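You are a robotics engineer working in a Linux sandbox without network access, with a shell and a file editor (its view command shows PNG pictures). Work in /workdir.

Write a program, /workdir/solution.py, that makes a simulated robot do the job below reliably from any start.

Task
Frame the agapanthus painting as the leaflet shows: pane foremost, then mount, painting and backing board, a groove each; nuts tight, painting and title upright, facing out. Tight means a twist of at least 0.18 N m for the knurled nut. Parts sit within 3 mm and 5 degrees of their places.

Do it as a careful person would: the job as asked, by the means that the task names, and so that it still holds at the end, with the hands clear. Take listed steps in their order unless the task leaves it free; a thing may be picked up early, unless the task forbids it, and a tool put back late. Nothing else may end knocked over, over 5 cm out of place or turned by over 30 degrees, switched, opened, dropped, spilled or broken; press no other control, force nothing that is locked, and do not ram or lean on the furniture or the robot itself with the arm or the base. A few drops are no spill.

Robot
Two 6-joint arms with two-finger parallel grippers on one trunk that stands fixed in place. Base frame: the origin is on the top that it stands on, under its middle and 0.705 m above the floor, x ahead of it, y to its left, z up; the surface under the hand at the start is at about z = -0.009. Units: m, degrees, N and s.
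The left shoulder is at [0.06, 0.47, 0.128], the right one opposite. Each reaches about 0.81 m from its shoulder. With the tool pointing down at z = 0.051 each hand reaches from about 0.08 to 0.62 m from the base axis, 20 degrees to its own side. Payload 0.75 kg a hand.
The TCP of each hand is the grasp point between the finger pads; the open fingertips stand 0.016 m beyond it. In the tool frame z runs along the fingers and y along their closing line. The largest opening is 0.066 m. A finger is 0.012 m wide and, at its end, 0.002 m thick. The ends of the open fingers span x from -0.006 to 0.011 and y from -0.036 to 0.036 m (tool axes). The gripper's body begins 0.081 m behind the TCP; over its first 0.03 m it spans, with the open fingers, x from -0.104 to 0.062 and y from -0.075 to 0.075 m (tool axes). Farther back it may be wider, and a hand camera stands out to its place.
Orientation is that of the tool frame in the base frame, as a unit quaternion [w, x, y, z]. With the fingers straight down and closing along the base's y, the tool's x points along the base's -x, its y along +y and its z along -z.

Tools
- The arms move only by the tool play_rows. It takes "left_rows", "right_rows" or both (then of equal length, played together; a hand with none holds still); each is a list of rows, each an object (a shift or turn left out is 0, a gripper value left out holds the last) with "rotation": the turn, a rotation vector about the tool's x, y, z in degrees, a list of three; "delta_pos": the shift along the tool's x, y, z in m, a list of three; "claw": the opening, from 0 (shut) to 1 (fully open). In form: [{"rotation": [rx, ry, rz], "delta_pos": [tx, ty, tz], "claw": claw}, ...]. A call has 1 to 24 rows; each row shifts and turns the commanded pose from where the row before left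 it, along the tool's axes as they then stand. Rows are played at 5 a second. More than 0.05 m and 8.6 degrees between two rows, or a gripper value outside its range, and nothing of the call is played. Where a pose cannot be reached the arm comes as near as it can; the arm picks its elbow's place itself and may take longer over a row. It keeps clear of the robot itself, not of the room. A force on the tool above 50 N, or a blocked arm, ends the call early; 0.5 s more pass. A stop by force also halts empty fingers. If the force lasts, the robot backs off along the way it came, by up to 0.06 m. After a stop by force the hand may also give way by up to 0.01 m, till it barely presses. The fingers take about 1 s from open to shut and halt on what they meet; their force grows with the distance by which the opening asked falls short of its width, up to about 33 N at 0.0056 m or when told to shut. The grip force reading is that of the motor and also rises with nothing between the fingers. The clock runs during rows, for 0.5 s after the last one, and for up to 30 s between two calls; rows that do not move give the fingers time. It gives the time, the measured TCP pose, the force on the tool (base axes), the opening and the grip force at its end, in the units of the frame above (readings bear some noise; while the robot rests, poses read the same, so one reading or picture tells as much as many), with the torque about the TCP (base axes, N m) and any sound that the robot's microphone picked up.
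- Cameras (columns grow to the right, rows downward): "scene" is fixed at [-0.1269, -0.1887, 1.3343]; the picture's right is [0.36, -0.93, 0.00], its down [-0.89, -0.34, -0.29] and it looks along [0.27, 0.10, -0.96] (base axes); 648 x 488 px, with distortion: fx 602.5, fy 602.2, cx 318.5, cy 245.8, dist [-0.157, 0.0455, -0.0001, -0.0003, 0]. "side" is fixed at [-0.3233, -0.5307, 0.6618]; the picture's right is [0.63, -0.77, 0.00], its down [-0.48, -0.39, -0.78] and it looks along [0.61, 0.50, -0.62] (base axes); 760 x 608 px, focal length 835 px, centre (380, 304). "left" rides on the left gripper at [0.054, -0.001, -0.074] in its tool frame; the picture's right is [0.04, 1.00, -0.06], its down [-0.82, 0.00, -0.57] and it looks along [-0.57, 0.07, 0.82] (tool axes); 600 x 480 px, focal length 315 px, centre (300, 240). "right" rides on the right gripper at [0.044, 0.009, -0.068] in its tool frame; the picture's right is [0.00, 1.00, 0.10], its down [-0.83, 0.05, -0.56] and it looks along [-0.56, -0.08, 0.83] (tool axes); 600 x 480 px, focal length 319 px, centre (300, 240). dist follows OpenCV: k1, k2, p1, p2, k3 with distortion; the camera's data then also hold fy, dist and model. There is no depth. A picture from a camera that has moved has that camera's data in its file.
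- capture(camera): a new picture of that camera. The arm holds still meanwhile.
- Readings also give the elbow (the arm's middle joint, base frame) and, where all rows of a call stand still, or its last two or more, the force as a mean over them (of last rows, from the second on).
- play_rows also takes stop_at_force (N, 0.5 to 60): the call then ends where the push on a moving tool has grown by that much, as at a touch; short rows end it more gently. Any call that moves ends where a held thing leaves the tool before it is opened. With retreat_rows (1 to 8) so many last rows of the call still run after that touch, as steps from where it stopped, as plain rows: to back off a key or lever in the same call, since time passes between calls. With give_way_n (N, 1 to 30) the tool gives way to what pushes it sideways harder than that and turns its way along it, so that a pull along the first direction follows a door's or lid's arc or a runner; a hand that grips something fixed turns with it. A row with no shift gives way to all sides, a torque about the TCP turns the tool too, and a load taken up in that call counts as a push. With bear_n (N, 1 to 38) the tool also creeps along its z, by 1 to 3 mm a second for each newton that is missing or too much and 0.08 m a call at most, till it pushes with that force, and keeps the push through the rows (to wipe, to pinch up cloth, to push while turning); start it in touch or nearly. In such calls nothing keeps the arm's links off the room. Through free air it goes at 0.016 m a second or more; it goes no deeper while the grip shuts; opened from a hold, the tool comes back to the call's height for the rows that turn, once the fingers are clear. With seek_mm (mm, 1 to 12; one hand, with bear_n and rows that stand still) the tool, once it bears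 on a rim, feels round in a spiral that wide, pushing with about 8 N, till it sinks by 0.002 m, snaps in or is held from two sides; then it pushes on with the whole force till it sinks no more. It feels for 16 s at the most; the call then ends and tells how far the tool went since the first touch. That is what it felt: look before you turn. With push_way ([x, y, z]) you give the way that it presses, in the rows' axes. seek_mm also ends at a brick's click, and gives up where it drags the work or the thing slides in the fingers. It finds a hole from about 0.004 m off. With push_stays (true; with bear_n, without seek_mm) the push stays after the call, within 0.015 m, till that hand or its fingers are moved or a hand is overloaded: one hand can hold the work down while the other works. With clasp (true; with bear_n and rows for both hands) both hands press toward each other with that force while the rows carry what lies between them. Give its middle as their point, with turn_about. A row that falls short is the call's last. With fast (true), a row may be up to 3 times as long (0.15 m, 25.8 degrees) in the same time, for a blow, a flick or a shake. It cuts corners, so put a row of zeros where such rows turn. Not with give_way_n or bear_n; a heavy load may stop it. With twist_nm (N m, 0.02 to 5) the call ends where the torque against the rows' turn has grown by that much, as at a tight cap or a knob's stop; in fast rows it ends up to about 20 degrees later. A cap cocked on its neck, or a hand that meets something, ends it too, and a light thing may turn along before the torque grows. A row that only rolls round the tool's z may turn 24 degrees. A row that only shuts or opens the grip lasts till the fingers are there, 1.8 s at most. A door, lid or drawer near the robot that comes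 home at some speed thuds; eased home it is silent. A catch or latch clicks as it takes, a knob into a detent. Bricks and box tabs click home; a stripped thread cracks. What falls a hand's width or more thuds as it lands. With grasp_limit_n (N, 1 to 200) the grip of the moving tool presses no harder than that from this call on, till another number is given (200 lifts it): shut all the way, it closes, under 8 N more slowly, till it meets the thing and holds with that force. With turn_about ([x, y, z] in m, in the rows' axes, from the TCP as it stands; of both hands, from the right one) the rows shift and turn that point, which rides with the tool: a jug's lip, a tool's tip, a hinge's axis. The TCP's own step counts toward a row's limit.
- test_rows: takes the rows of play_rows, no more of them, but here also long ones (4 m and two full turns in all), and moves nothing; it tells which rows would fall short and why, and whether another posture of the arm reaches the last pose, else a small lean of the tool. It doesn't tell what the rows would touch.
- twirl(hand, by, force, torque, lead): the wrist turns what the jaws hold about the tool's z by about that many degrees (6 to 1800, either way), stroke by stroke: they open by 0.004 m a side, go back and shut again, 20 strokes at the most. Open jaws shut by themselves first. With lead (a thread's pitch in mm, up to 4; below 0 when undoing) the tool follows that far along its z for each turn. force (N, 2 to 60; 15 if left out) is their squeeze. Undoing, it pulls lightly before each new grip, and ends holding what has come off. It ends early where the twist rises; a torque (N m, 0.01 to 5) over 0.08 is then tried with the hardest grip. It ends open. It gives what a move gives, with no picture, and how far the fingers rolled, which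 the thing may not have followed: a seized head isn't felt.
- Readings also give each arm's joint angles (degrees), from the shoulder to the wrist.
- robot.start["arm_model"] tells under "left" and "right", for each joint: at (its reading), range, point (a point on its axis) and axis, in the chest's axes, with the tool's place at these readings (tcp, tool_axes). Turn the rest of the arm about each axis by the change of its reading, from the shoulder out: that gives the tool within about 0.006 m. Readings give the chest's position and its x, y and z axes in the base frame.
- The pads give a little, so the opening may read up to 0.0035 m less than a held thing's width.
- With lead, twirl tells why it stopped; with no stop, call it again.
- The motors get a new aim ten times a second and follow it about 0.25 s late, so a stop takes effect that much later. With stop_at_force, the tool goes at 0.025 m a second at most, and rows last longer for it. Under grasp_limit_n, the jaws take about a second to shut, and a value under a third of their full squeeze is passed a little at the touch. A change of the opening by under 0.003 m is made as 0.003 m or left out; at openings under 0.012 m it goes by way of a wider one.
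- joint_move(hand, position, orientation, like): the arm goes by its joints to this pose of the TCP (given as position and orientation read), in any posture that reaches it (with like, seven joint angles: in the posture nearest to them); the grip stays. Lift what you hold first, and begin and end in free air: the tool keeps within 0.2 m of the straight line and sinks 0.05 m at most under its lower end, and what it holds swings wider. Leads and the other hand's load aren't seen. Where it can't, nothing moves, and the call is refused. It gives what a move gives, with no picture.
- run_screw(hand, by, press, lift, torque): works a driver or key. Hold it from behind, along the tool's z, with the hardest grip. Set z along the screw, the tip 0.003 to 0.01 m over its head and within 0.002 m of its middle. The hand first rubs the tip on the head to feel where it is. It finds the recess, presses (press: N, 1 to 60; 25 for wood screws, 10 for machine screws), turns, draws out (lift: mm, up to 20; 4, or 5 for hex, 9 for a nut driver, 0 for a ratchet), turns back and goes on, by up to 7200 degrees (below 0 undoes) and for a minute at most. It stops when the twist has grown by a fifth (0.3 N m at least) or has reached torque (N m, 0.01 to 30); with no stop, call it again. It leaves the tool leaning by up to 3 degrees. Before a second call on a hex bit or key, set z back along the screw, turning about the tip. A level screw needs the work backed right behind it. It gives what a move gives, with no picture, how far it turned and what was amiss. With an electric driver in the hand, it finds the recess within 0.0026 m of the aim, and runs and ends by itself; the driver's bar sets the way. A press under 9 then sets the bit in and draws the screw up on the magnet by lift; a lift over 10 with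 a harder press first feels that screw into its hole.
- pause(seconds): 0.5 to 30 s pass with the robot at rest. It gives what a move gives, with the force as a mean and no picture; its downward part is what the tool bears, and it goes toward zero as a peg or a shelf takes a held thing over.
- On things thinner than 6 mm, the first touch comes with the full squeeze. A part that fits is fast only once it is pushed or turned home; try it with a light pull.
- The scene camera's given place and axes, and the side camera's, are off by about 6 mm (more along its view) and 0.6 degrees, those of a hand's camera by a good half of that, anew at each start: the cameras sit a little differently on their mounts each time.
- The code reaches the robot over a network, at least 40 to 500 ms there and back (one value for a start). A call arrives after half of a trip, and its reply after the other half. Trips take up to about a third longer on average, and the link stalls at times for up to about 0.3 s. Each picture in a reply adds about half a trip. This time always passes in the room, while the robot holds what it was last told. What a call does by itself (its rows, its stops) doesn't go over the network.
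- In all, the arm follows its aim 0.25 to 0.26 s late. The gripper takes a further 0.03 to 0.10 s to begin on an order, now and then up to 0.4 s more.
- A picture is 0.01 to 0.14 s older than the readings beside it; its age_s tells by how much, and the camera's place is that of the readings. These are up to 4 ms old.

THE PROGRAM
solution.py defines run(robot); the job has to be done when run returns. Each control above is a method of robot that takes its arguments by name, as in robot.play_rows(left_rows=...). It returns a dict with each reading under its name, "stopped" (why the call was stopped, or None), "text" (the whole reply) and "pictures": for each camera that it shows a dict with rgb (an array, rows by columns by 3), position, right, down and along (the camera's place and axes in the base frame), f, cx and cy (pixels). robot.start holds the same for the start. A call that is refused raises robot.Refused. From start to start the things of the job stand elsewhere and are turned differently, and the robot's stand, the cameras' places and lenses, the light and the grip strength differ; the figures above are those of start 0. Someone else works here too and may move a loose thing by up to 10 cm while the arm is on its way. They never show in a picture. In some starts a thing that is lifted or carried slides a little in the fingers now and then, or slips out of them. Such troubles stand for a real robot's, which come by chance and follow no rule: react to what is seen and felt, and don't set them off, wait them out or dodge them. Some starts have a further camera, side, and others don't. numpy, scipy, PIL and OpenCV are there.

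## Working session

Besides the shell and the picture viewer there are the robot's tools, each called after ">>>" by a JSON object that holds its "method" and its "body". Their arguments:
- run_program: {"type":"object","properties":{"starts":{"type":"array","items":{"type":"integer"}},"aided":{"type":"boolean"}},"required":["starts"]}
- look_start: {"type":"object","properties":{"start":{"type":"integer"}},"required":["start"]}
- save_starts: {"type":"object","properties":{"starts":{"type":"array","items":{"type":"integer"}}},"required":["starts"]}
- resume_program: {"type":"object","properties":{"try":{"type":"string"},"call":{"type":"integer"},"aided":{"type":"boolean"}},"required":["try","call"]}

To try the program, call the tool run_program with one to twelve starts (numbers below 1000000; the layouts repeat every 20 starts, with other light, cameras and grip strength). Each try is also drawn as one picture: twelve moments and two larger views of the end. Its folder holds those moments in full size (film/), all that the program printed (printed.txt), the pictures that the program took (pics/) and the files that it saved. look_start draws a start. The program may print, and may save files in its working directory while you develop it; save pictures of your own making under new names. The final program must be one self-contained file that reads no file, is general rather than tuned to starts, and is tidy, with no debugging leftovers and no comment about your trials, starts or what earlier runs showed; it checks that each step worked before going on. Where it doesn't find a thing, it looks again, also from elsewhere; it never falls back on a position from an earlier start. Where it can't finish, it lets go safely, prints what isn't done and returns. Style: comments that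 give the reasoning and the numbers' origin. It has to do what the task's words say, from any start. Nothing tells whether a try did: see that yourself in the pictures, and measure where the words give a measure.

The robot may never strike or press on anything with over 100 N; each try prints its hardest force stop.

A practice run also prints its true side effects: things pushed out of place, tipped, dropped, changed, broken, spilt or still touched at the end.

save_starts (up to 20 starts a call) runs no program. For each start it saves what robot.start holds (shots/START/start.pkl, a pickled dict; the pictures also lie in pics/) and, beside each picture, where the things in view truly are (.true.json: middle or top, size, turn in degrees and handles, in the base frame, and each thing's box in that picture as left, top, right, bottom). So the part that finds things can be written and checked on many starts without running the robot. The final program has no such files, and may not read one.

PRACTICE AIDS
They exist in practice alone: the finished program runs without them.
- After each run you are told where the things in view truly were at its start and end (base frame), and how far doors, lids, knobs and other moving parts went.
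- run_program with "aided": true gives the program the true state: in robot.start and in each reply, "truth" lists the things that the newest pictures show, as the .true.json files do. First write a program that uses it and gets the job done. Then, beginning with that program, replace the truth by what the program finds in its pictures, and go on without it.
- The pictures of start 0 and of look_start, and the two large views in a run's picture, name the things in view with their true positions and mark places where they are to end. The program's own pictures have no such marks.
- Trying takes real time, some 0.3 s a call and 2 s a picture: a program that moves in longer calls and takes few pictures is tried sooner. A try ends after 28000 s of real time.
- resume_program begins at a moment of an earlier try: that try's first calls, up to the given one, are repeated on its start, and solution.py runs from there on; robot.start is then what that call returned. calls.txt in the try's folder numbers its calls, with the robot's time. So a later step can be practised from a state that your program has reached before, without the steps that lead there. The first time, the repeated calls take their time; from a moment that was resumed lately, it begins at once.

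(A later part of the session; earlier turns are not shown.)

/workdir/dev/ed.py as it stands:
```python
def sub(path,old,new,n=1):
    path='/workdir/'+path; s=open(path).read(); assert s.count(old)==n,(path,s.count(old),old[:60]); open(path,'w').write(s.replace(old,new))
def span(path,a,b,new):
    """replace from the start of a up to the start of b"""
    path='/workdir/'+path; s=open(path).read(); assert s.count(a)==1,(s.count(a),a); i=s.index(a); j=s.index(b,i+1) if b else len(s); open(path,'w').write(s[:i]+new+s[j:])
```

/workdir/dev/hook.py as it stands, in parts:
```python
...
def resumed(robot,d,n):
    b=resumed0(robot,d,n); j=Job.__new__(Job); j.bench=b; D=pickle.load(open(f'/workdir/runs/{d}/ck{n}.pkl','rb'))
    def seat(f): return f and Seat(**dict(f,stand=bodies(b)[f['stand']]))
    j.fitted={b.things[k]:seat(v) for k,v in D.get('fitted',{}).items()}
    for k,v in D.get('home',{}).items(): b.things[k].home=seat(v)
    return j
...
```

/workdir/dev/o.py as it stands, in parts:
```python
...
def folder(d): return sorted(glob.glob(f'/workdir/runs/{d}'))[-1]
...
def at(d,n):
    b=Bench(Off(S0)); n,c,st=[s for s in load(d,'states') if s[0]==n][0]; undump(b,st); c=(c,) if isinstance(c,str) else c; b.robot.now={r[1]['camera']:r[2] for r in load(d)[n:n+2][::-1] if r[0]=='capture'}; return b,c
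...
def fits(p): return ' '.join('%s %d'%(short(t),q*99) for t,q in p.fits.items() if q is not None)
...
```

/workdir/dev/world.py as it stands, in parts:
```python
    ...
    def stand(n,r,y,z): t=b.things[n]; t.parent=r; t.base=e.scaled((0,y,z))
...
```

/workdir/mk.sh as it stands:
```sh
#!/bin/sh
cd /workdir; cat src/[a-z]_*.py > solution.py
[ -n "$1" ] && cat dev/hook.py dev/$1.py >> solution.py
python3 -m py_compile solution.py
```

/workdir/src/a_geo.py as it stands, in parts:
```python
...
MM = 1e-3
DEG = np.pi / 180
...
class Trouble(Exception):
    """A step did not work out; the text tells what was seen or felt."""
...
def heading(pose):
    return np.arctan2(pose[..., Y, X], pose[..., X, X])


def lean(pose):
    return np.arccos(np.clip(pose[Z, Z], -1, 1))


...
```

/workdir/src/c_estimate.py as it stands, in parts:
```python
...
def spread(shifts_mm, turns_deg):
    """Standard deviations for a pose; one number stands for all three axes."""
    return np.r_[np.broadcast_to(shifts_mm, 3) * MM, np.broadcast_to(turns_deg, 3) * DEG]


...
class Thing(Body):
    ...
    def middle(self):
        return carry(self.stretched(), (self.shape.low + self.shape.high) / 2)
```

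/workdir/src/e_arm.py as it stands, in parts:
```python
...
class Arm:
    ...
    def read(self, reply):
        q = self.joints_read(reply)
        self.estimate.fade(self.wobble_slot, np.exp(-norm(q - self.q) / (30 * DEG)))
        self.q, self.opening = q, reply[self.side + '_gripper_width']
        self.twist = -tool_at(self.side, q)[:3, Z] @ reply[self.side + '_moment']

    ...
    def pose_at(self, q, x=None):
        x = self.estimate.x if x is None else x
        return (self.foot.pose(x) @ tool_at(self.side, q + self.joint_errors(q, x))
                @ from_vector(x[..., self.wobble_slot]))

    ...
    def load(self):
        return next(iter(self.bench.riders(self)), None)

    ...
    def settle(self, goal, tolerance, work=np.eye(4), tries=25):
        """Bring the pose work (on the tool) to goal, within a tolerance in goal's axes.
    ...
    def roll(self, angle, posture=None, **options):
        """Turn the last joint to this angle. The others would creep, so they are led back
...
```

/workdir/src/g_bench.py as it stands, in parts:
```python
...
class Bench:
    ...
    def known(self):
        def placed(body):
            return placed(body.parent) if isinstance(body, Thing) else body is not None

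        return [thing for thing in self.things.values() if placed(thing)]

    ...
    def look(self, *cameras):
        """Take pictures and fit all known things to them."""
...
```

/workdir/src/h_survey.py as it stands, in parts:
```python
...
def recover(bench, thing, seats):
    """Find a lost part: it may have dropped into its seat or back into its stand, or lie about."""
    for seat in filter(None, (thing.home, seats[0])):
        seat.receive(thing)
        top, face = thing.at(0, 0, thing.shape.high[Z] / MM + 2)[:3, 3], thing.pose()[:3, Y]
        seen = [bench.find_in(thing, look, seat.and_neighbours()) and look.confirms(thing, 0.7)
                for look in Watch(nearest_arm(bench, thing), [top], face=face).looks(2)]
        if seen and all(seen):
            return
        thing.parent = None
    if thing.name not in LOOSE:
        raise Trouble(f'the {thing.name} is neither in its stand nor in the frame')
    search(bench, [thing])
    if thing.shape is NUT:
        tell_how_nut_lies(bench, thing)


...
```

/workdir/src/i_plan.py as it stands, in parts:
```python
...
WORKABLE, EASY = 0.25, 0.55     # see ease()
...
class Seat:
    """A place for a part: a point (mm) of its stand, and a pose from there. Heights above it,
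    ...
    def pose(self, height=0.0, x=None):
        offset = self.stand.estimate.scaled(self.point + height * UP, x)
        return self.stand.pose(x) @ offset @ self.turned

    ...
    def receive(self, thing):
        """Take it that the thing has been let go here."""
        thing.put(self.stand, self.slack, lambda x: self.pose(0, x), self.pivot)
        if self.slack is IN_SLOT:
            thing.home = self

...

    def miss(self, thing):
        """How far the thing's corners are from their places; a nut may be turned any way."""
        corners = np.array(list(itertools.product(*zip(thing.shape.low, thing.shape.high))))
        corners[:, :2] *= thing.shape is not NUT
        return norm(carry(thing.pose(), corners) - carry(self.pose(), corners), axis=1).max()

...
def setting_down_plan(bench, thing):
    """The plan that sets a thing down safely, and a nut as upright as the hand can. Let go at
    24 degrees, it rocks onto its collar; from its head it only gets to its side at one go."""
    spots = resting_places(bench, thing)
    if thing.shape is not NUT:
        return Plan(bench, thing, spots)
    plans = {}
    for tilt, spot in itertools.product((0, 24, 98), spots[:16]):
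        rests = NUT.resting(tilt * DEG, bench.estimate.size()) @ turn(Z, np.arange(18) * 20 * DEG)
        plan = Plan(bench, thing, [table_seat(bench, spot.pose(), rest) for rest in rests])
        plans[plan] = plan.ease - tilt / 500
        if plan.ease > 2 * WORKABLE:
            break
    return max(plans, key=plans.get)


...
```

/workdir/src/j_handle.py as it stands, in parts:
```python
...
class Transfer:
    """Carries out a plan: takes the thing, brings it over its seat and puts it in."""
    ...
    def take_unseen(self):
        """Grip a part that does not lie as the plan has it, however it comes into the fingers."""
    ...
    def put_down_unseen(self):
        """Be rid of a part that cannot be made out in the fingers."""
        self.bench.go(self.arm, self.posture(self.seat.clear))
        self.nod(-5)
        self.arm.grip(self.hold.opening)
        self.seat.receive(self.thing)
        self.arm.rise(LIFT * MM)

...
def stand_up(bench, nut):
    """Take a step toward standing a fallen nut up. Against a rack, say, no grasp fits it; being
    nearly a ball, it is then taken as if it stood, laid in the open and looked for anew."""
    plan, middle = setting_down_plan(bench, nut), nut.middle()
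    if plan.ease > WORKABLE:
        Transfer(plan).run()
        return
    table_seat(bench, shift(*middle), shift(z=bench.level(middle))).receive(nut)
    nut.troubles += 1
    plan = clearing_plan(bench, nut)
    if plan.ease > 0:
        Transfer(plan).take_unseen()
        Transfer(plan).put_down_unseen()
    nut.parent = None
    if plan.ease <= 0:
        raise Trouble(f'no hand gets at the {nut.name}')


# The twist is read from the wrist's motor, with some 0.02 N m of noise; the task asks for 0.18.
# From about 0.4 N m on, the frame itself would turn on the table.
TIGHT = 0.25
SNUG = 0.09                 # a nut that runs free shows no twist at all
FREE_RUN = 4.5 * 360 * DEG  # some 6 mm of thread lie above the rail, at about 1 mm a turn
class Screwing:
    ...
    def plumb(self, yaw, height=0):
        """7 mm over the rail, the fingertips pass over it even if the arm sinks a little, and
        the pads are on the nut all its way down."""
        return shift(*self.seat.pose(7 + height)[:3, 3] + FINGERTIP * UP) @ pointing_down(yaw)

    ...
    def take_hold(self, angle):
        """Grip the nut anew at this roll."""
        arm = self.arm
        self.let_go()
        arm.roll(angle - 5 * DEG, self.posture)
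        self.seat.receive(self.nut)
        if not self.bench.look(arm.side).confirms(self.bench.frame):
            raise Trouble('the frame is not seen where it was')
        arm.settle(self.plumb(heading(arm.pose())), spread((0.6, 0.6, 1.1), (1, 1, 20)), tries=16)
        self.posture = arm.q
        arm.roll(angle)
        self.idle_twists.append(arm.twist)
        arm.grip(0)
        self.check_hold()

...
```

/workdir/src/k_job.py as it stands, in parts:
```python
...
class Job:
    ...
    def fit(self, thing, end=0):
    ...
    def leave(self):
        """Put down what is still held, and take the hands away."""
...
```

```bash
cd /workdir && cat > dev/t229.py <<'EOF'
exec(open('/workdir/dev/o.py').read())
d='046_start229'
for n in (99,102,118,121,90,11):
  for label,y,slack in (('front',-64,spread((25,4,0.3),(5,0.1,4))),('rear',64,spread((25,4,0.3),(5,0.1,4))),('wide',-80,spread((35,25,0.3),(5,0.1,8)))):
    b,c=at(d,n); m=b.things['mount']; m.parent=None
    L=b.look(*c)
    Seat(b.things['right rack'],(0,y,0),slack=slack).receive(m)
    t=time.time(); L.fit(m,b.known())
    print(n,label,L.fits[m] and round(L.fits[m],2),(m.middle()/MM).round(),round(heading(m.pose())/DEG),round(lean(m.pose())/DEG,1),'%.1f'%(time.time()-t),end=' | ')
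  print()
EOF
OMP_NUM_THREADS=1 python3 dev/t229.py
```

```text
99 front 0.88 [ 306. -218.   49.] -91 5.0 0.1 | 99 rear None [ 433. -202.   49.] -87 0.0 0.0 | 99 wide 0.84 [ 306. -218.   49.] -91 4.9 0.1 | 
102 front 0.94 [ 307. -217.   50.] -91 4.7 0.1 | 102 rear 1.0 [ 426. -206.   48.] -87 13.0 0.0 | 102 wide 0.94 [ 306. -217.   49.] -91 4.7 0.1 | 
118 front 0.94 [ 306. -218.   50.] -91 4.9 0.1 | 118 rear None [ 433. -202.   49.] -87 0.0 0.0 | 118 wide 0.85 [ 305. -218.   49.] -91 4.9 0.1 | 
121 front 0.91 [ 306. -218.   49.] -91 4.8 0.1 | 121 rear 0.81 [ 419. -217.   49.] -87 7.5 0.0 | 121 wide 0.86 [ 306. -218.   49.] -91 4.8 0.1 | 
90 front 0.66 [ 306. -218.   49.] -91 2.5 0.1 | 90 rear 0.19 [ 434. -201.   49.] -87 0.0 0.1 | 90 wide 0.75 [ 305. -222.   49.] -91 2.7 0.1 | 
11 front 0.88 [ 308. -220.   50.] -91 4.8 0.1 | 11 rear None [ 436. -204.   50.] -87 0.0 0.0 | 11 wide 0.88 [ 307. -217.   51.] -91 4.9 0.1 | 
```

```bash
cd /workdir && python3 - <<'EOF'
exec(open('dev/ed.py').read())
sub('src/i_plan.py',"(0, 24, 98), spots[:16]):","(0, 24, 98), spots[thing.troubles:][:16]):")
sub('src/i_plan.py',"plans[plan] = plan.ease - tilt / 500","plans[plan] = min(plan.ease, 2 * WORKABLE) - tilt / 400")
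sub('src/j_handle.py',"""    nut.troubles += 1
    plan = clearing""","""    plan = clearing""")
sub('src/j_handle.py',"""    plan, middle = setting_down_plan""","""    nut.troubles += 1       # so that the next step, if one is needed, picks another spot
    plan, middle = setting_down_plan""")
sub('src/i_plan.py','''    def miss(self, thing):''','''    def beside(self):
        """Where a plate stands that has missed this slot: on the table, leaning on the stand."""
        y = np.copysign(self.stand.shape.high[Y] / MM + 6, self.point[Y] or -1)
        return Seat(self.stand, (0, y, 0), self.turned, slack=spread((30, 12, 0.3), (5, 0.1, 6)))

    def miss(self, thing):''')
sub('src/h_survey.py','''    """Find a lost part: it may have dropped into its seat or back into its stand, or lie about."""
    for seat in filter(None, (thing.home, seats[0])):''','''    """Find a lost part: it may be in its seat, in its stand or against it, or lie about."""
    for seat in (thing.home, seats[0], thing.home.beside()) if thing.home else seats[:1]:''')
sub('src/h_survey.py',"is neither in its stand nor in the frame","is neither at its stand nor in the frame")
EOF
cat > dev/t_x.py <<'EOF'
def run(robot):
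    j=resumed(robot,'046_start231',568); b=j.bench
    try:
        end=-int(np.sign(j.fitted[b.things['first nut']].point[0]))
        j.fit(b.things['second nut'],end); j.fit(b.things['title'])
    except Exception: print(traceback.format_exc()[-600:])
    j.leave()
EOF
./mk.sh t_x; awk 'length>100' src/*.py
```

```text
(no output)
```

>>> {"method": "resume_program", "body": {"try": "046_start231", "call": 568, "aided": true}}

```text
start 231: the program ran to its end; ended at 1839 s after 348 calls; force stops 0; side effects: none; picture: runs/049_start231/film.png
truly, at the start (base frame, m): standing frame middle [0.42, 0.03, 0.084], turned -85.0 degrees; acrylic pane middle [0.42, -0.191, 0.059], turned -85.0 degrees; blue window mount middle [0.334, -0.199, 0.06], turned -85.0 degrees; agapanthus painting middle [0.377, 0.294, 0.059], turned -85.0 degrees; backing board middle [0.288, 0.286, 0.059], turned -85.0 degrees; top rail middle [0.171, 0.018, 0.008], turned -161.0 degrees; title plate middle [0.265, -0.205, 0.015], turned -85.0 degrees; knurled nut middle [0.232, 0.139, 0.008], turned -132.0 degrees; knurled nut middle [0.176, -0.294, 0.008], turned -117.0 degrees; framing leaflet middle [0.623, 0.082, 0.134], turned -90.0 degrees
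truly, at the end (base frame, m): standing frame middle [0.384, 0.027, 0.084], turned -100.0 degrees; acrylic pane middle [0.377, 0.028, 0.088], turned -100.0 degrees; blue window mount middle [0.384, 0.027, 0.088], turned -100.0 degrees; agapanthus painting middle [0.39, 0.025, 0.088], turned -100.0 degrees; backing board middle [0.397, 0.024, 0.088], turned -100.0 degrees; top rail middle [0.387, 0.026, 0.149], turned -100.0 degrees; title plate middle [0.353, 0.032, 0.026], turned -100.0 degrees; knurled nut middle [0.401, 0.108, 0.168], turned -41.0 degrees; knurled nut middle [0.372, -0.055, 0.168], turned 2.0 degrees
```

```bash
cd /workdir; grep "PLAN\|TROUBLE\|DONE\|DRAG\|STOP" runs/049_start231/log.txt | cut -c1-130; python3 dev/judge.py 049; grep -n "" runs/046_start221/log.txt | grep -B12 -A8 "not felt" | cut -c1-170 | head -40
```

```text
  1  1108 __init__ PLAN second nut left ease 1.00 tilt 0 RELAY (237 -19 -102) ->  (0 calls 0.0s)
  7  1153 __init__ PLAN second nut left ease 1.00 tilt 0 RELAY (237 -19 -102) ->  (0 calls 0.0s)
 43  1257 __init__ PLAN second nut right ease 1.00 tilt 30 RELAY (206 -56 -50) ->  (0 calls 0.0s)
 79  1342 __init__ PLAN second nut left ease 1.00 tilt 0  ->  (0 calls 0.0s)
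303  1744 DONE second nut miss 0.8
307  1754 __init__ PLAN title right ease 0.93 tilt 39  ->  (0 calls 0.0s)
341  1813 DONE title miss 0.4
_start231 pane 1.0 moun 1.0 pain 1.1 back 0.9 rail 1.0 titl 1.1 nut+ 0.5 nut- 0.6
370:736  1383 settle r [ 0.3  0.1 -0.1 -0.1  0.4  0.5] ->  (3 calls 0.0s)
371:738  1386 take_hold -150 w 23.1 n 31 frame (384 29 -95) ->  (8 calls 0.5s)
372:741  1394   twist -50:0.04 49:0.04 149:0.07
373:744  1401 look r fram 92 rrck 88 hold 99 rail 90 back 99 firs 99
374:749  1408 settle r [-0.2  0.2  0.6 -0.5  0.2  0.1] ->  (5 calls 0.0s)
375:751  1412 take_hold -150 w 23.1 n 31 frame (384 28 -95) ->  (10 calls 0.4s)
376:761  1430   twist -50:0.02 50:0.06 67:0.07 79:0.05 91:0.08 102:0.06 114:0.03 126:0.10 138:0.06 150:0.04
377:764  1436 look r fram 95 rrck 88 hold 99 rail 90 back 99 firs 96
378:768  1443 settle r [-0.1 -0.3  1.2 -0.7  0.6 -1.2] ->  (4 calls 0.0s)
379:770  1446 take_hold -150 w 22.9 n 31 frame (387 26 -93) ->  (9 calls 0.5s)
380:795  1485 STOP play_rows stopped in row 3 (right hand): the held thing left the tool; the commanded pose is now the measured one
381:795  1485   twist -10:0.05 2:0.03 14:-0.00 26:0.01 38:0.02 49:0.06 61:0.02 73:0.07 84:0.12 96:0.09 108:0.01 119:0.12 131:0.12 143:-0.04
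382:797  1489 !!!!! TROUBLE the first nut is not felt between the fingers
383:797  1489 ===== first nut
384:800  1498 travel r [-25 -32 105   0  95   0] ->  (3 calls 0.0s)
385:801  1498 look s fram 22 lrck 94 rrck 99 hold 86 rail 21 moun 31 firs 31 seco 26
386:801  1498 !!!!! TROUBLE the frame is not seen where it was
387:801  1498 ===== first nut
388:802  1498 look s fram 87 lrck 94 rrck 99 hold 86 rail 77 moun 19 firs 99 seco 99
389:805  1509 travel r [ 50  37  38   2 105  30] ->  (3 calls 0.0s)
390:806  1509 look r fram 86 rrck 96 lrck 91 moun 52 rail 85 pain 77 firs 99 pane 33
```

```bash
cd /workdir && cat > dev/t221.py <<'EOF'
exec(open('/workdir/dev/o.py').read())
L=load('046_start221')
for n in list(range(750,762,2))+list(range(764,803)):
    name,kw,o=L[n]
    tr=[(t['centre'],t['yaw'],t['tilt']) for t in o.get('truth',[]) if 'frame' in t['name'] and 'leaf' not in t['name']]
    if name=='capture': print(n,'cap',tr); continue
    print(n,len(kw.get('right_rows',[])),o.get('right_gripper_width'),(np.array(o['right_position'])*1000).round(1),np.array(o['right_joint angles'])[[0,1,3,4,5,6]],o.get('right_ft_force'),o['right_moment'][2],tr)
EOF
OMP_NUM_THREADS=1 python3 dev/t221.py | cut -c1-190; sed -n '/    def roll/,/^$/p' src/e_arm.py
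```

```text
750 3 0.0458 [376.7 -54.5 184.2] [  52.3   36.4   44.     0.9   99.4 -150.2] [4.2, 5.5, 4.0] 0.05 [([0.382, 0.026, 0.085], -95.0, 0)]
752 9 0.0231 [376.1 -54.6 183.9] [ 52.3  36.5  44.    1.1  99.6 -50.4] [1.2, 2.4, 1.6] 0.02 [([0.382, 0.026, 0.085], -96.0, 0)]
754 6 0.0231 [375.6 -54.3 183.8] [52.4 36.4 44.2  1.1 99.4 67. ] [9.9, 13.7, 11.7] 0.08 [([0.382, 0.026, 0.085], -96.0, 0)]
756 4 0.0231 [375.6 -54.3 183.8] [52.4 36.4 44.2  1.1 99.4 90.6] [-4.9, -3.9, -1.0] 0.08 [([0.382, 0.026, 0.085], -96.0, 0)]
758 4 0.0218 [375.3 -53.9 184. ] [ 52.4  36.4  44.2   1.1  99.4 114.2] [-10.4, -13.0, -5.6] 0.04 [([0.382, 0.026, 0.085], -96.0, 0)]
760 4 0.0218 [375.5 -53.8 183.9] [ 52.4  36.4  44.2   1.   99.3 137.6] [2.6, 4.6, 2.1] 0.06 [([0.382, 0.026, 0.085], -96.0, 0)]
764 cap [([0.386, 0.025, 0.085], -93.0, 0)]
765 4 0.0458 [381.6 -56.1 183. ] [  51.8   36.9   43.4    0.8   99.4 -156.4] [-13.5, -16.3, -7.8] -0.04 [([0.386, 0.025, 0.085], -93.0, 0)]
766 3 0.0458 [383.1 -56.4 183. ] [  51.8   36.9   43.4    0.4   99.3 -156.4] [1.7, 2.5, 0.8] -0.02 [([0.386, 0.025, 0.085], -93.0, 0)]
767 3 0.0458 [382.6 -55.6 183.1] [  51.8   36.9   43.4    0.6   99.2 -156.7] [-3.3, -4.7, -4.4] -0.04 [([0.386, 0.025, 0.085], -93.0, 0)]
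768 3 0.0458 [382.7 -55.6 183.6] [  51.8   36.9   43.3    0.6   99.2 -156.7] [7.4, 10.5, 0.5] -0.01 [([0.386, 0.025, 0.085], -93.0, 0)]
769 3 0.0458 [383.4 -54.8 189. ] [  51.8   36.9   42.2    0.6   99.7 -150.1] [-9.5, -12.4, -7.7] 0.05 [([0.386, 0.025, 0.085], -93.0, 0)]
770 3 0.0229 [384.8 -54.5 189.2] [  51.7   36.9   42.2    0.6   99.4 -150.2] [-10.6, -13.6, -6.1] 0.07 [([0.385, 0.025, 0.085], -93.0, 0)]
771 4 0.0224 [386.2 -54.8 189.1] [  51.7   36.8   42.4    0.4   99.1 -138.5] [8.0, 7.9, 6.6] 0.08 [([0.385, 0.025, 0.085], -93.0, 0)]
772 4 0.0224 [385.9 -55.7 188.8] [  51.7   36.8   42.4    0.3   99.3 -126.9] [7.0, 6.1, 2.9] 0.06 [([0.385, 0.025, 0.085], -93.0, 0)]
773 4 0.0224 [384.7 -56.5 189.1] [  51.7   36.3   43.2    0.4   99.  -115.1] [-6.1, -9.7, -0.4] 0.02 [([0.385, 0.025, 0.085], -93.0, 0)]
774 4 0.0222 [384.7 -57.6 188.7] [  51.7   36.4   43.2    0.2   99.3 -103.4] [-9.6, -16.4, 0.1] 0.05 [([0.385, 0.025, 0.085], -94.0, 0)]
775 4 0.0222 [384.5 -58.2 188.4] [ 51.7  36.4  43.2   0.2  99.5 -91.9] [-1.6, -7.0, 4.1] 0.07 [([0.385, 0.025, 0.085], -94.0, 0)]
776 4 0.0222 [383.9 -59.2 188.7] [ 51.7  36.2  43.5   0.2  99.5 -80.1] [2.9, 0.7, 14.0] 0.07 [([0.385, 0.025, 0.085], -94.0, 0)]
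777 4 0.0222 [384.9 -59.4 188.6] [ 51.6  36.3  43.4   0.2  99.5 -68.7] [-0.9, -5.5, 5.8] 0.07 [([0.385, 0.025, 0.085], -93.0, 0)]
778 4 0.0222 [384.8 -59.8 188.5] [ 51.6  36.3  43.4   0.1  99.7 -56.8] [-9.5, -16.8, 0.6] 0.09 [([0.386, 0.025, 0.085], -93.0, 0)]
779 4 0.0222 [386.1 -59.5 188.2] [ 51.5  36.5  43.1   0.1  99.6 -45. ] [-4.7, -12.8, 4.2] 0.04 [([0.387, 0.025, 0.085], -93.0, 0)]
780 4 0.0222 [385.6 -59.6 188.1] [ 51.5  36.5  43.1   0.2  99.7 -33.2] [4.4, 0.3, 14.6] 0.04 [([0.387, 0.025, 0.085], -93.0, 0)]
781 4 0.0222 [385.5 -59.5 188.6] [ 51.5  36.5  43.1   0.2  99.7 -21.4] [-0.3, -5.2, 10.6] 0.04 [([0.388, 0.025, 0.085], -92.0, 0)]
782 4 0.0222 [384.  -59.3 188.1] [51.7 36.4 43.4  0.2 99.7 -9.7] [6.2, 4.8, 16.8] 0.05 [([0.387, 0.025, 0.085], -92.0, 0)]
783 4 0.0222 [383.2 -58.8 188.1] [51.7 36.4 43.4  0.3 99.7  2.1] [-5.4, -8.5, 5.6] 0.03 [([0.387, 0.026, 0.085], -92.0, 0)]
784 4 0.0222 [383.3 -58.3 188. ] [51.7 36.5 43.2  0.5 99.8 13.8] [5.7, 4.9, 17.6] 0.0 [([0.388, 0.026, 0.085], -92.0, 0)]
785 4 0.0222 [382.5 -57.5 187.9] [51.8 36.5 43.2  0.5 99.8 25.5] [-2.9, -5.3, 3.8] 0.01 [([0.388, 0.026, 0.085], -92.0, 0)]
786 4 0.0222 [381.7 -56.8 187.6] [51.8 36.5 43.2  0.7 99.7 37.5] [6.9, 7.6, 16.7] 0.03 [([0.388, 0.026, 0.085], -92.0, 0)]
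787 4 0.022 [381.7 -56.1 187.7] [51.9 36.4 43.4  0.6 99.4 49.3] [-13.5, -17.2, -0.5] 0.06 [([0.388, 0.026, 0.085], -92.0, 0)]
788 4 0.022 [381.3 -55.1 187.7] [51.9 36.4 43.4  0.9 99.2 60.9] [-6.3, -6.1, 0.5] 0.02 [([0.388, 0.026, 0.085], -92.0, 0)]
789 4 0.022 [381.6 -54.3 187.7] [52.  36.5 43.1  0.8 99.2 72.6] [-4.9, -5.0, 0.6] 0.08 [([0.388, 0.026, 0.085], -92.0, 0)]
790 4 0.022 [381.9 -53.8 187.6] [52.  36.5 43.2  0.8 99.  84.2] [-5.0, -4.2, 0.6] 0.12 [([0.388, 0.025, 0.085], -93.0, 0)]
791 4 0.022 [382.3 -54.2 187.5] [51.9 36.5 43.2  0.7 99.  96. ] [-8.7, -10.4, 0.6] 0.09 [([0.39, 0.024, 0.085], -94.0, 0)]
792 4 0.022 [383.1 -54.2 187.4] [ 51.9  36.5  43.2   0.7  98.9 107.6] [6.4, 8.4, 7.1] 0.01 [([0.391, 0.023, 0.085], -95.0, 0)]
793 4 0.022 [383.4 -54.6 187.4] [ 51.9  36.5  43.2   0.6  98.9 119. ] [-3.3, -3.6, 0.5] 0.12 [([0.393, 0.022, 0.085], -96.0, 0)]
794 4 0.022 [384.1 -54.5 187.3] [ 51.8  36.4  43.4   0.5  98.5 130.6] [1.4, 1.3, 2.8] 0.12 [([0.394, 0.021, 0.085], -97.0, 0)]
795 4 0.0 [382.9 -53.5 188. ] [ 51.9  36.4  43.3   0.8  98.6 142.5] [3.8, 5.8, 3.3] -0.04 [([0.409, 0.009, 0.085], -108.0, 0)]
796 3 0.046 [382.9 -53.4 188. ] [ 51.9  36.4  43.3   0.8  98.6 142.5] [4.2, 5.4, 2.5] -0.01 [([0.409, 0.009, 0.085], -108.0, 0)]
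797 6 0.046 [382.8 -53.4 224.6] [ 52.   37.9  33.5   0.6 105.3 142.3] [-13.7, -17.7, -11.2] 0.04 [([0.409, 0.009, 0.085], -108.0, 0)]
798 0 0.046 [383.  -53.3 226.2] [ 52.   38.   33.    0.6 105.5 142.3] [8.1, 10.0, 6.1] 0.04 [([0.409, 0.009, 0.085], -108.0, 0)]
799 24 0.046 [ 352.7 -508.9  326. ] [ -7.7 -16.1  88.6   0.1  97.4  32.3] [8.0, -1.4, 7.8] -0.02 [([0.409, 0.009, 0.085], -108.0, 0)]
800 10 0.046 [ 259.5 -563.1  307. ] [-24.8 -32.1 105.   -0.2  94.8   0.1] [6.4, -1.3, 6.9] -0.06 [([0.409, 0.009, 0.085], -108.0, 0)]
801 cap [([0.409, 0.009, 0.085], -108.0, 0)]
802 cap [([0.409, 0.009, 0.085], -108.0, 0)]
    def roll(self, angle, posture=None, **options):
        """Turn the last joint to this angle. The others would creep, so they are led back
        toward the given posture, but by no more than their friction, or they would overshoot."""
        posture = self.q if posture is None else posture
        friction = np.abs(self.lags(posture, 1) - self.lags(posture, 0))
        path = np.tile(posture + np.clip(2 * (posture - self.q), -friction, friction),
                       (2 + int(abs(angle - self.q[5]) / (20 * DEG)), 1))
        path[:, 5] = np.linspace(self.q[5], angle, len(path))
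        way = np.sign(angle - self.q[5]) * np.eye(6)[5]
        return self.send(path[1:] - self.lags(posture, way), **options)
```

```bash
cd /workdir && sed -n '/    def lags/,/    def rise/p' src/e_arm.py | head -130; cat > dev/jump.py <<'EOF'
exec(open('/workdir/dev/o.py').read())
import re
J=[]
for d in sorted(glob.glob('/workdir/runs/04[236]_*')):
    d=os.path.basename(d); L=load(d); z=[]
    for l in open(folder(d)+'/log.txt'):
        if ' take_hold' in l and 'TROUBLE' not in l:
            n=int(l.split()[0]); side='left' if 'left_rows' in L[n][1] else 'right'
            z.append((np.array(L[n][2][side+'_position'])-L[n-2][2][side+'_position'])*1000)
    if z: J+=z
J=np.array(J); print(len(J), np.percentile(J[:,2],[0,1,5,50,95,99,100]), np.percentile(norm(J[:,:2],axis=1),[50,95,99,100]))
EOF
OMP_NUM_THREADS=1 python3 dev/jump.py
```

```text
    def lags(self, q, ways):
        """Each joint's lag when it moves up (1) or down (-1); for 0, the middle between them."""
        stretch = loads(q)[..., :1] * np.eye(6)[1]
        return sum((LAG[way] + self.learnt[way] + SHOULDER_LAG[way] * stretch)
                   * (1 + way * ways) / 2 for way in (1, -1))

    def send(self, commands, opening=None, **options):
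        """Play joint commands as rows. Gives why the call was stopped, or None."""
        commands = np.vstack([self.command, commands, commands[-1:], commands[-1:]])  # to rest
        while True:
            tools = tool_at(self.side, commands)
            steps = to_vector(inv(tools[:-1]) @ tools[1:]).round(9)
            turns = np.where(steps[:, :5].any(1), TURN_LIMIT, ROLL_LIMIT)
            long = np.flatnonzero((norm(steps[:, :3], axis=1) > SHIFT_LIMIT)
                                  | (norm(steps[:, 3:], axis=1) > turns))
            if not long.size:
                break
            commands = np.insert(commands, long + 1, (commands[long] + commands[long + 1]) / 2, 0)
        rows = [{'delta_pos': step[:3].tolist(), 'rotation': (step[3:] / DEG).tolist()}
                for step in steps]
        if opening is not None:
            rows[0]['claw'] = min(opening / MAX_OPENING, 1.0)
        for first in range(0, len(rows), 24):
            reply = self.bench.call('play_rows', **{self.side + '_rows': rows[first:first + 24]},
                                    **options)
            if reply['stopped']:
                self.lose_command()
                return reply['stopped']
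        self.command = commands[-1]
        return None

    def follow(self, path, learn=True, **options):
        """Pass through postures, leading each joint by its lag. A joint that is to stay is
        commanded to the middle of its friction band. In free air the lags are learnt anew."""
        path = np.atleast_2d(path)
        steps = np.diff(np.vstack([self.q, path]), axis=0)
        ways = np.sign(steps) * (np.abs(steps) > 1e-5)
        stopped = self.send(path - self.lags(path, ways), **options)
        if learn and not stopped:
            miss = np.clip(self.q - path[-1], -DEG, DEG) * np.abs(ways[-1])
            for way in (1, -1):     # more than a degree is no lag: then the arm is held up
                learnt = self.learnt[way] + np.where(ways[-1] == way, 0.6, 0.2) * miss
                self.learnt[way] = np.clip(learnt, -DEG, DEG)
        return stopped

    def glide(self, tool, step=12 * MM, **options):
        """Move the tool in a straight line, which the caller has checked."""
        path = self.joints(between(self.pose(), tool, step))
        if joint_room(path).min() < min(joint_room(self.q), 0) - 2.5 * DEG:
            raise Trouble(f'the {self.side} arm does not reach along a straight move')
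        return self.follow(path, **options)

    def rise(self, height):Traceback (most recent call last):
  File "/workdir/dev/jump.py", line 9, in <module>
    z.append((np.array(L[n][2][side+'_position'])-L[n-2][2][side+'_position'])*1000)
                                                  ~~~~~~~~~^^^^^^^^^^^^^^^^^^
KeyError: 'right_position'
```

```bash
cd /workdir && sed -n '/    def settle/,/^$/p' src/e_arm.py | head -5; sed -n '/    def settle/,/    def [a-z]*(/p' src/e_arm.py | sed -n '3,60p'; grep -n "^LAG" -B4 -A6 src/e_arm.py; sed -i "s/z.append((np.array(L\[n\]\[2\]\[side+'_position'\])-L\[n-2\]\[2\]/z.append((np.array(L[n][2][side+'_position'])-L[n-2-(L[n-2][0]=='capture')][2]/" dev/jump.py; OMP_NUM_THREADS=1 python3 dev/jump.py; cat > dev/t221b.py <<'EOF'
exec(open('/workdir/dev/o.py').read())
for n in (744,764,801):
    b,c=at('046_start221',n); a=b.arms['right']; print(n,a.learnt[1]/DEG,a.learnt[-1]/DEG,(a.q-a.command)/DEG)
L=load('046_start221')
for n in range(762,771):
    if L[n][0]!='capture': print(n,[(np.array(r.get('delta_pos',0))*1000).round(1).tolist() for r in L[n][1]['right_rows'][:2]], L[n][2]['right_joint angles'])
EOF
OMP_NUM_THREADS=1 python3 dev/t221b.py
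```

```text
    def settle(self, goal, tolerance, work=np.eye(4), tries=25):
        """Bring the pose work (on the tool) to goal, within a tolerance in goal's axes.


        Each joint that is moved sticks again some way off, so only the fewest are moved that
        are expected to pay, again and again until the readings are right. Toward the last try
        up to three times the tolerance passes; an arm that misses even that is held up.
        """
        subsets = np.array(list(itertools.product((0, 1), repeat=6))[1:])
        for attempt in range(tries + 1):
            trials = self.pose_at(self.q + 1e-4 * np.vstack([np.zeros(6), np.eye(6)]))
            misses = to_vector(inv(goal) @ trials @ work) / tolerance
            miss, slopes = misses[0], (misses[1:] - misses[0]).T / 1e-4
            if np.abs(miss).max() < 1 + 2 * (attempt / tries) ** 2:
                return
            steps = np.array([-np.linalg.lstsq(slopes * chosen, miss, rcond=1e-9)[0]
                              for chosen in subsets])
            left, scatter = miss + steps @ slopes.T, subsets @ (slopes * SCATTER).T ** 2
            costs = ((left ** 2 + 0.5 * scatter) ** 2).sum(1) + 1e3 * (np.abs(left).max(1) > 0.8)
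            step = steps[np.argmin(costs)]
            count = 1 + int(np.abs(step).max() / DEG)
            stopped = self.follow(self.q + np.arange(1, count + 1)[:, None] / count * step)
            if stopped:
                raise Trouble(f'the {self.side} arm was stopped while aiming: {stopped}')
        raise Trouble(f'the {self.side} arm does not come to where it is sent')

    def roll(self, angle, posture=None, **options):
3-# ----------------------------------------------------------------------------------- arms
4-
5-# Friction and sag: a joint's reading less its command, after it has moved up or down its range,
6-# and what the shoulder adds to that with the arm stretched out (measured in free moves).
7:LAG = {1: np.array([-0.15, -0.2, -0.1, -0.12, -0.11, -0.13]) * DEG,
8-       -1: np.array([0.15, 0.77, 0.8, 0.12, 0.32, 0.18]) * DEG}
9-SHOULDER_LAG = {1: 0.55 * DEG, -1: 2.25 * DEG}
10-SCATTER = np.array([0.1, 0.13, 0.13, 0.2, 0.2, 0.2]) * DEG      # of where a moved joint sticks
11-TRAVEL_GAP = 25 * MM        # a fast move strays by up to 10 mm and cuts its corners
12-SHIFT_LIMIT, TURN_LIMIT, ROLL_LIMIT = 0.049, 8.4 * DEG, 23 * DEG    # just inside a row's limits
13-ROW_SHIFT, ROW_TURN = 0.026, 5 * DEG    # the pace of travel
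613 [-4.4 -2.  -0.9  0.   1.2  2.2  5.6] [0.5  1.17 1.73 2.67]
744 [ 0.06 -0.05  0.11  0.01  0.07  0.15] [-0.03 -0.22 -0.14  0.07 -0.23  0.04] [0.12 0.75 0.34 0.03 0.05 0.43]
764 [ 0.06 -0.05  0.18  0.01  0.07  0.18] [-0.03 -0.22 -0.33  0.07 -0.23  0.2 ] [ 0.21  1.13  0.44 -0.12  0.13  0.47]
801 [ 0.04 -0.02 -0.01 -0.05 -0.03  0.02] [ 0.11 -0.07 -0.   -0.14 -0.1   0.06] [ 0.34  1.04 -0.11 -0.11  0.15  0.29]
762 [0, 0] [52.4, 36.4, 0.0, 44.1, 1.0, 99.4, 149.8]
763 [[0.1, -0.0, 0.1], [0.1, -0.0, 0.1]] [52.4, 36.4, 0.0, 44.0, 0.8, 99.4, -155.0]
765 [[3.0, 1.9, 8.4], [2.6, 2.2, 0.1]] [51.8, 36.9, 0.0, 43.4, 0.8, 99.4, -156.4]
766 [[-0.7, -0.2, -11.5], [0.0, 0.0, 0.0]] [51.8, 36.9, 0.0, 43.4, 0.4, 99.3, -156.4]
767 [[0.3, -1.3, -0.5], [0.0, -0.0, 0.0]] [51.8, 36.9, 0.0, 43.4, 0.6, 99.2, -156.7]
768 [[-1.9, 0.8, -9.4], [0.0, -0.0, -0.0]] [51.8, 36.9, 0.0, 43.3, 0.6, 99.2, -156.7]
769 [[1.1, -0.2, 10.8], [0.0, -0.0, 0.0]] [51.8, 36.9, 0.0, 42.2, 0.6, 99.7, -150.1]
770 [0, 0] [51.7, 36.9, 0.0, 42.2, 0.6, 99.4, -150.2]
```

```bash
cd /workdir && python3 - <<'EOF'
exec(open('dev/ed.py').read())
sub('src/j_handle.py','''        arm.settle(self.plumb(heading(arm.pose())), spread((0.6, 0.6, 1.1), (1, 1, 20)), tries=16)
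        self.posture = arm.q
        arm.roll(angle)
''','''        tolerance = spread((0.6, 0.6, 1.1), (1, 1, 20))
        for _ in range(3):      # another joint may slip as the wrist starts
            arm.settle(self.plumb(heading(arm.pose())), tolerance, tries=16)
            self.posture = arm.q
            arm.roll(angle)
            if norm((arm.pose() - arm.pose_at(self.posture))[:3, 3]) < 2 * MM:
                break
''')
sub('src/j_handle.py','''    if plan.ease > 0:
        Transfer(plan).take_unseen()
        Transfer(plan).put_down_unseen()
    nut.parent = None
    if plan.ease <= 0:
        raise Trouble(f'no hand gets at the {nut.name}')
''','''    if plan.ease <= 0:
        nut.parent = None
        raise Trouble(f'no hand gets at the {nut.name}')
    transfer = Transfer(plan)
    transfer.take_unseen()
    transfer.put_down_unseen()
    nut.parent = None
''')
EOF
./mk.sh t_all; awk 'length>100' src/*.py
```

```text
(no output)
```

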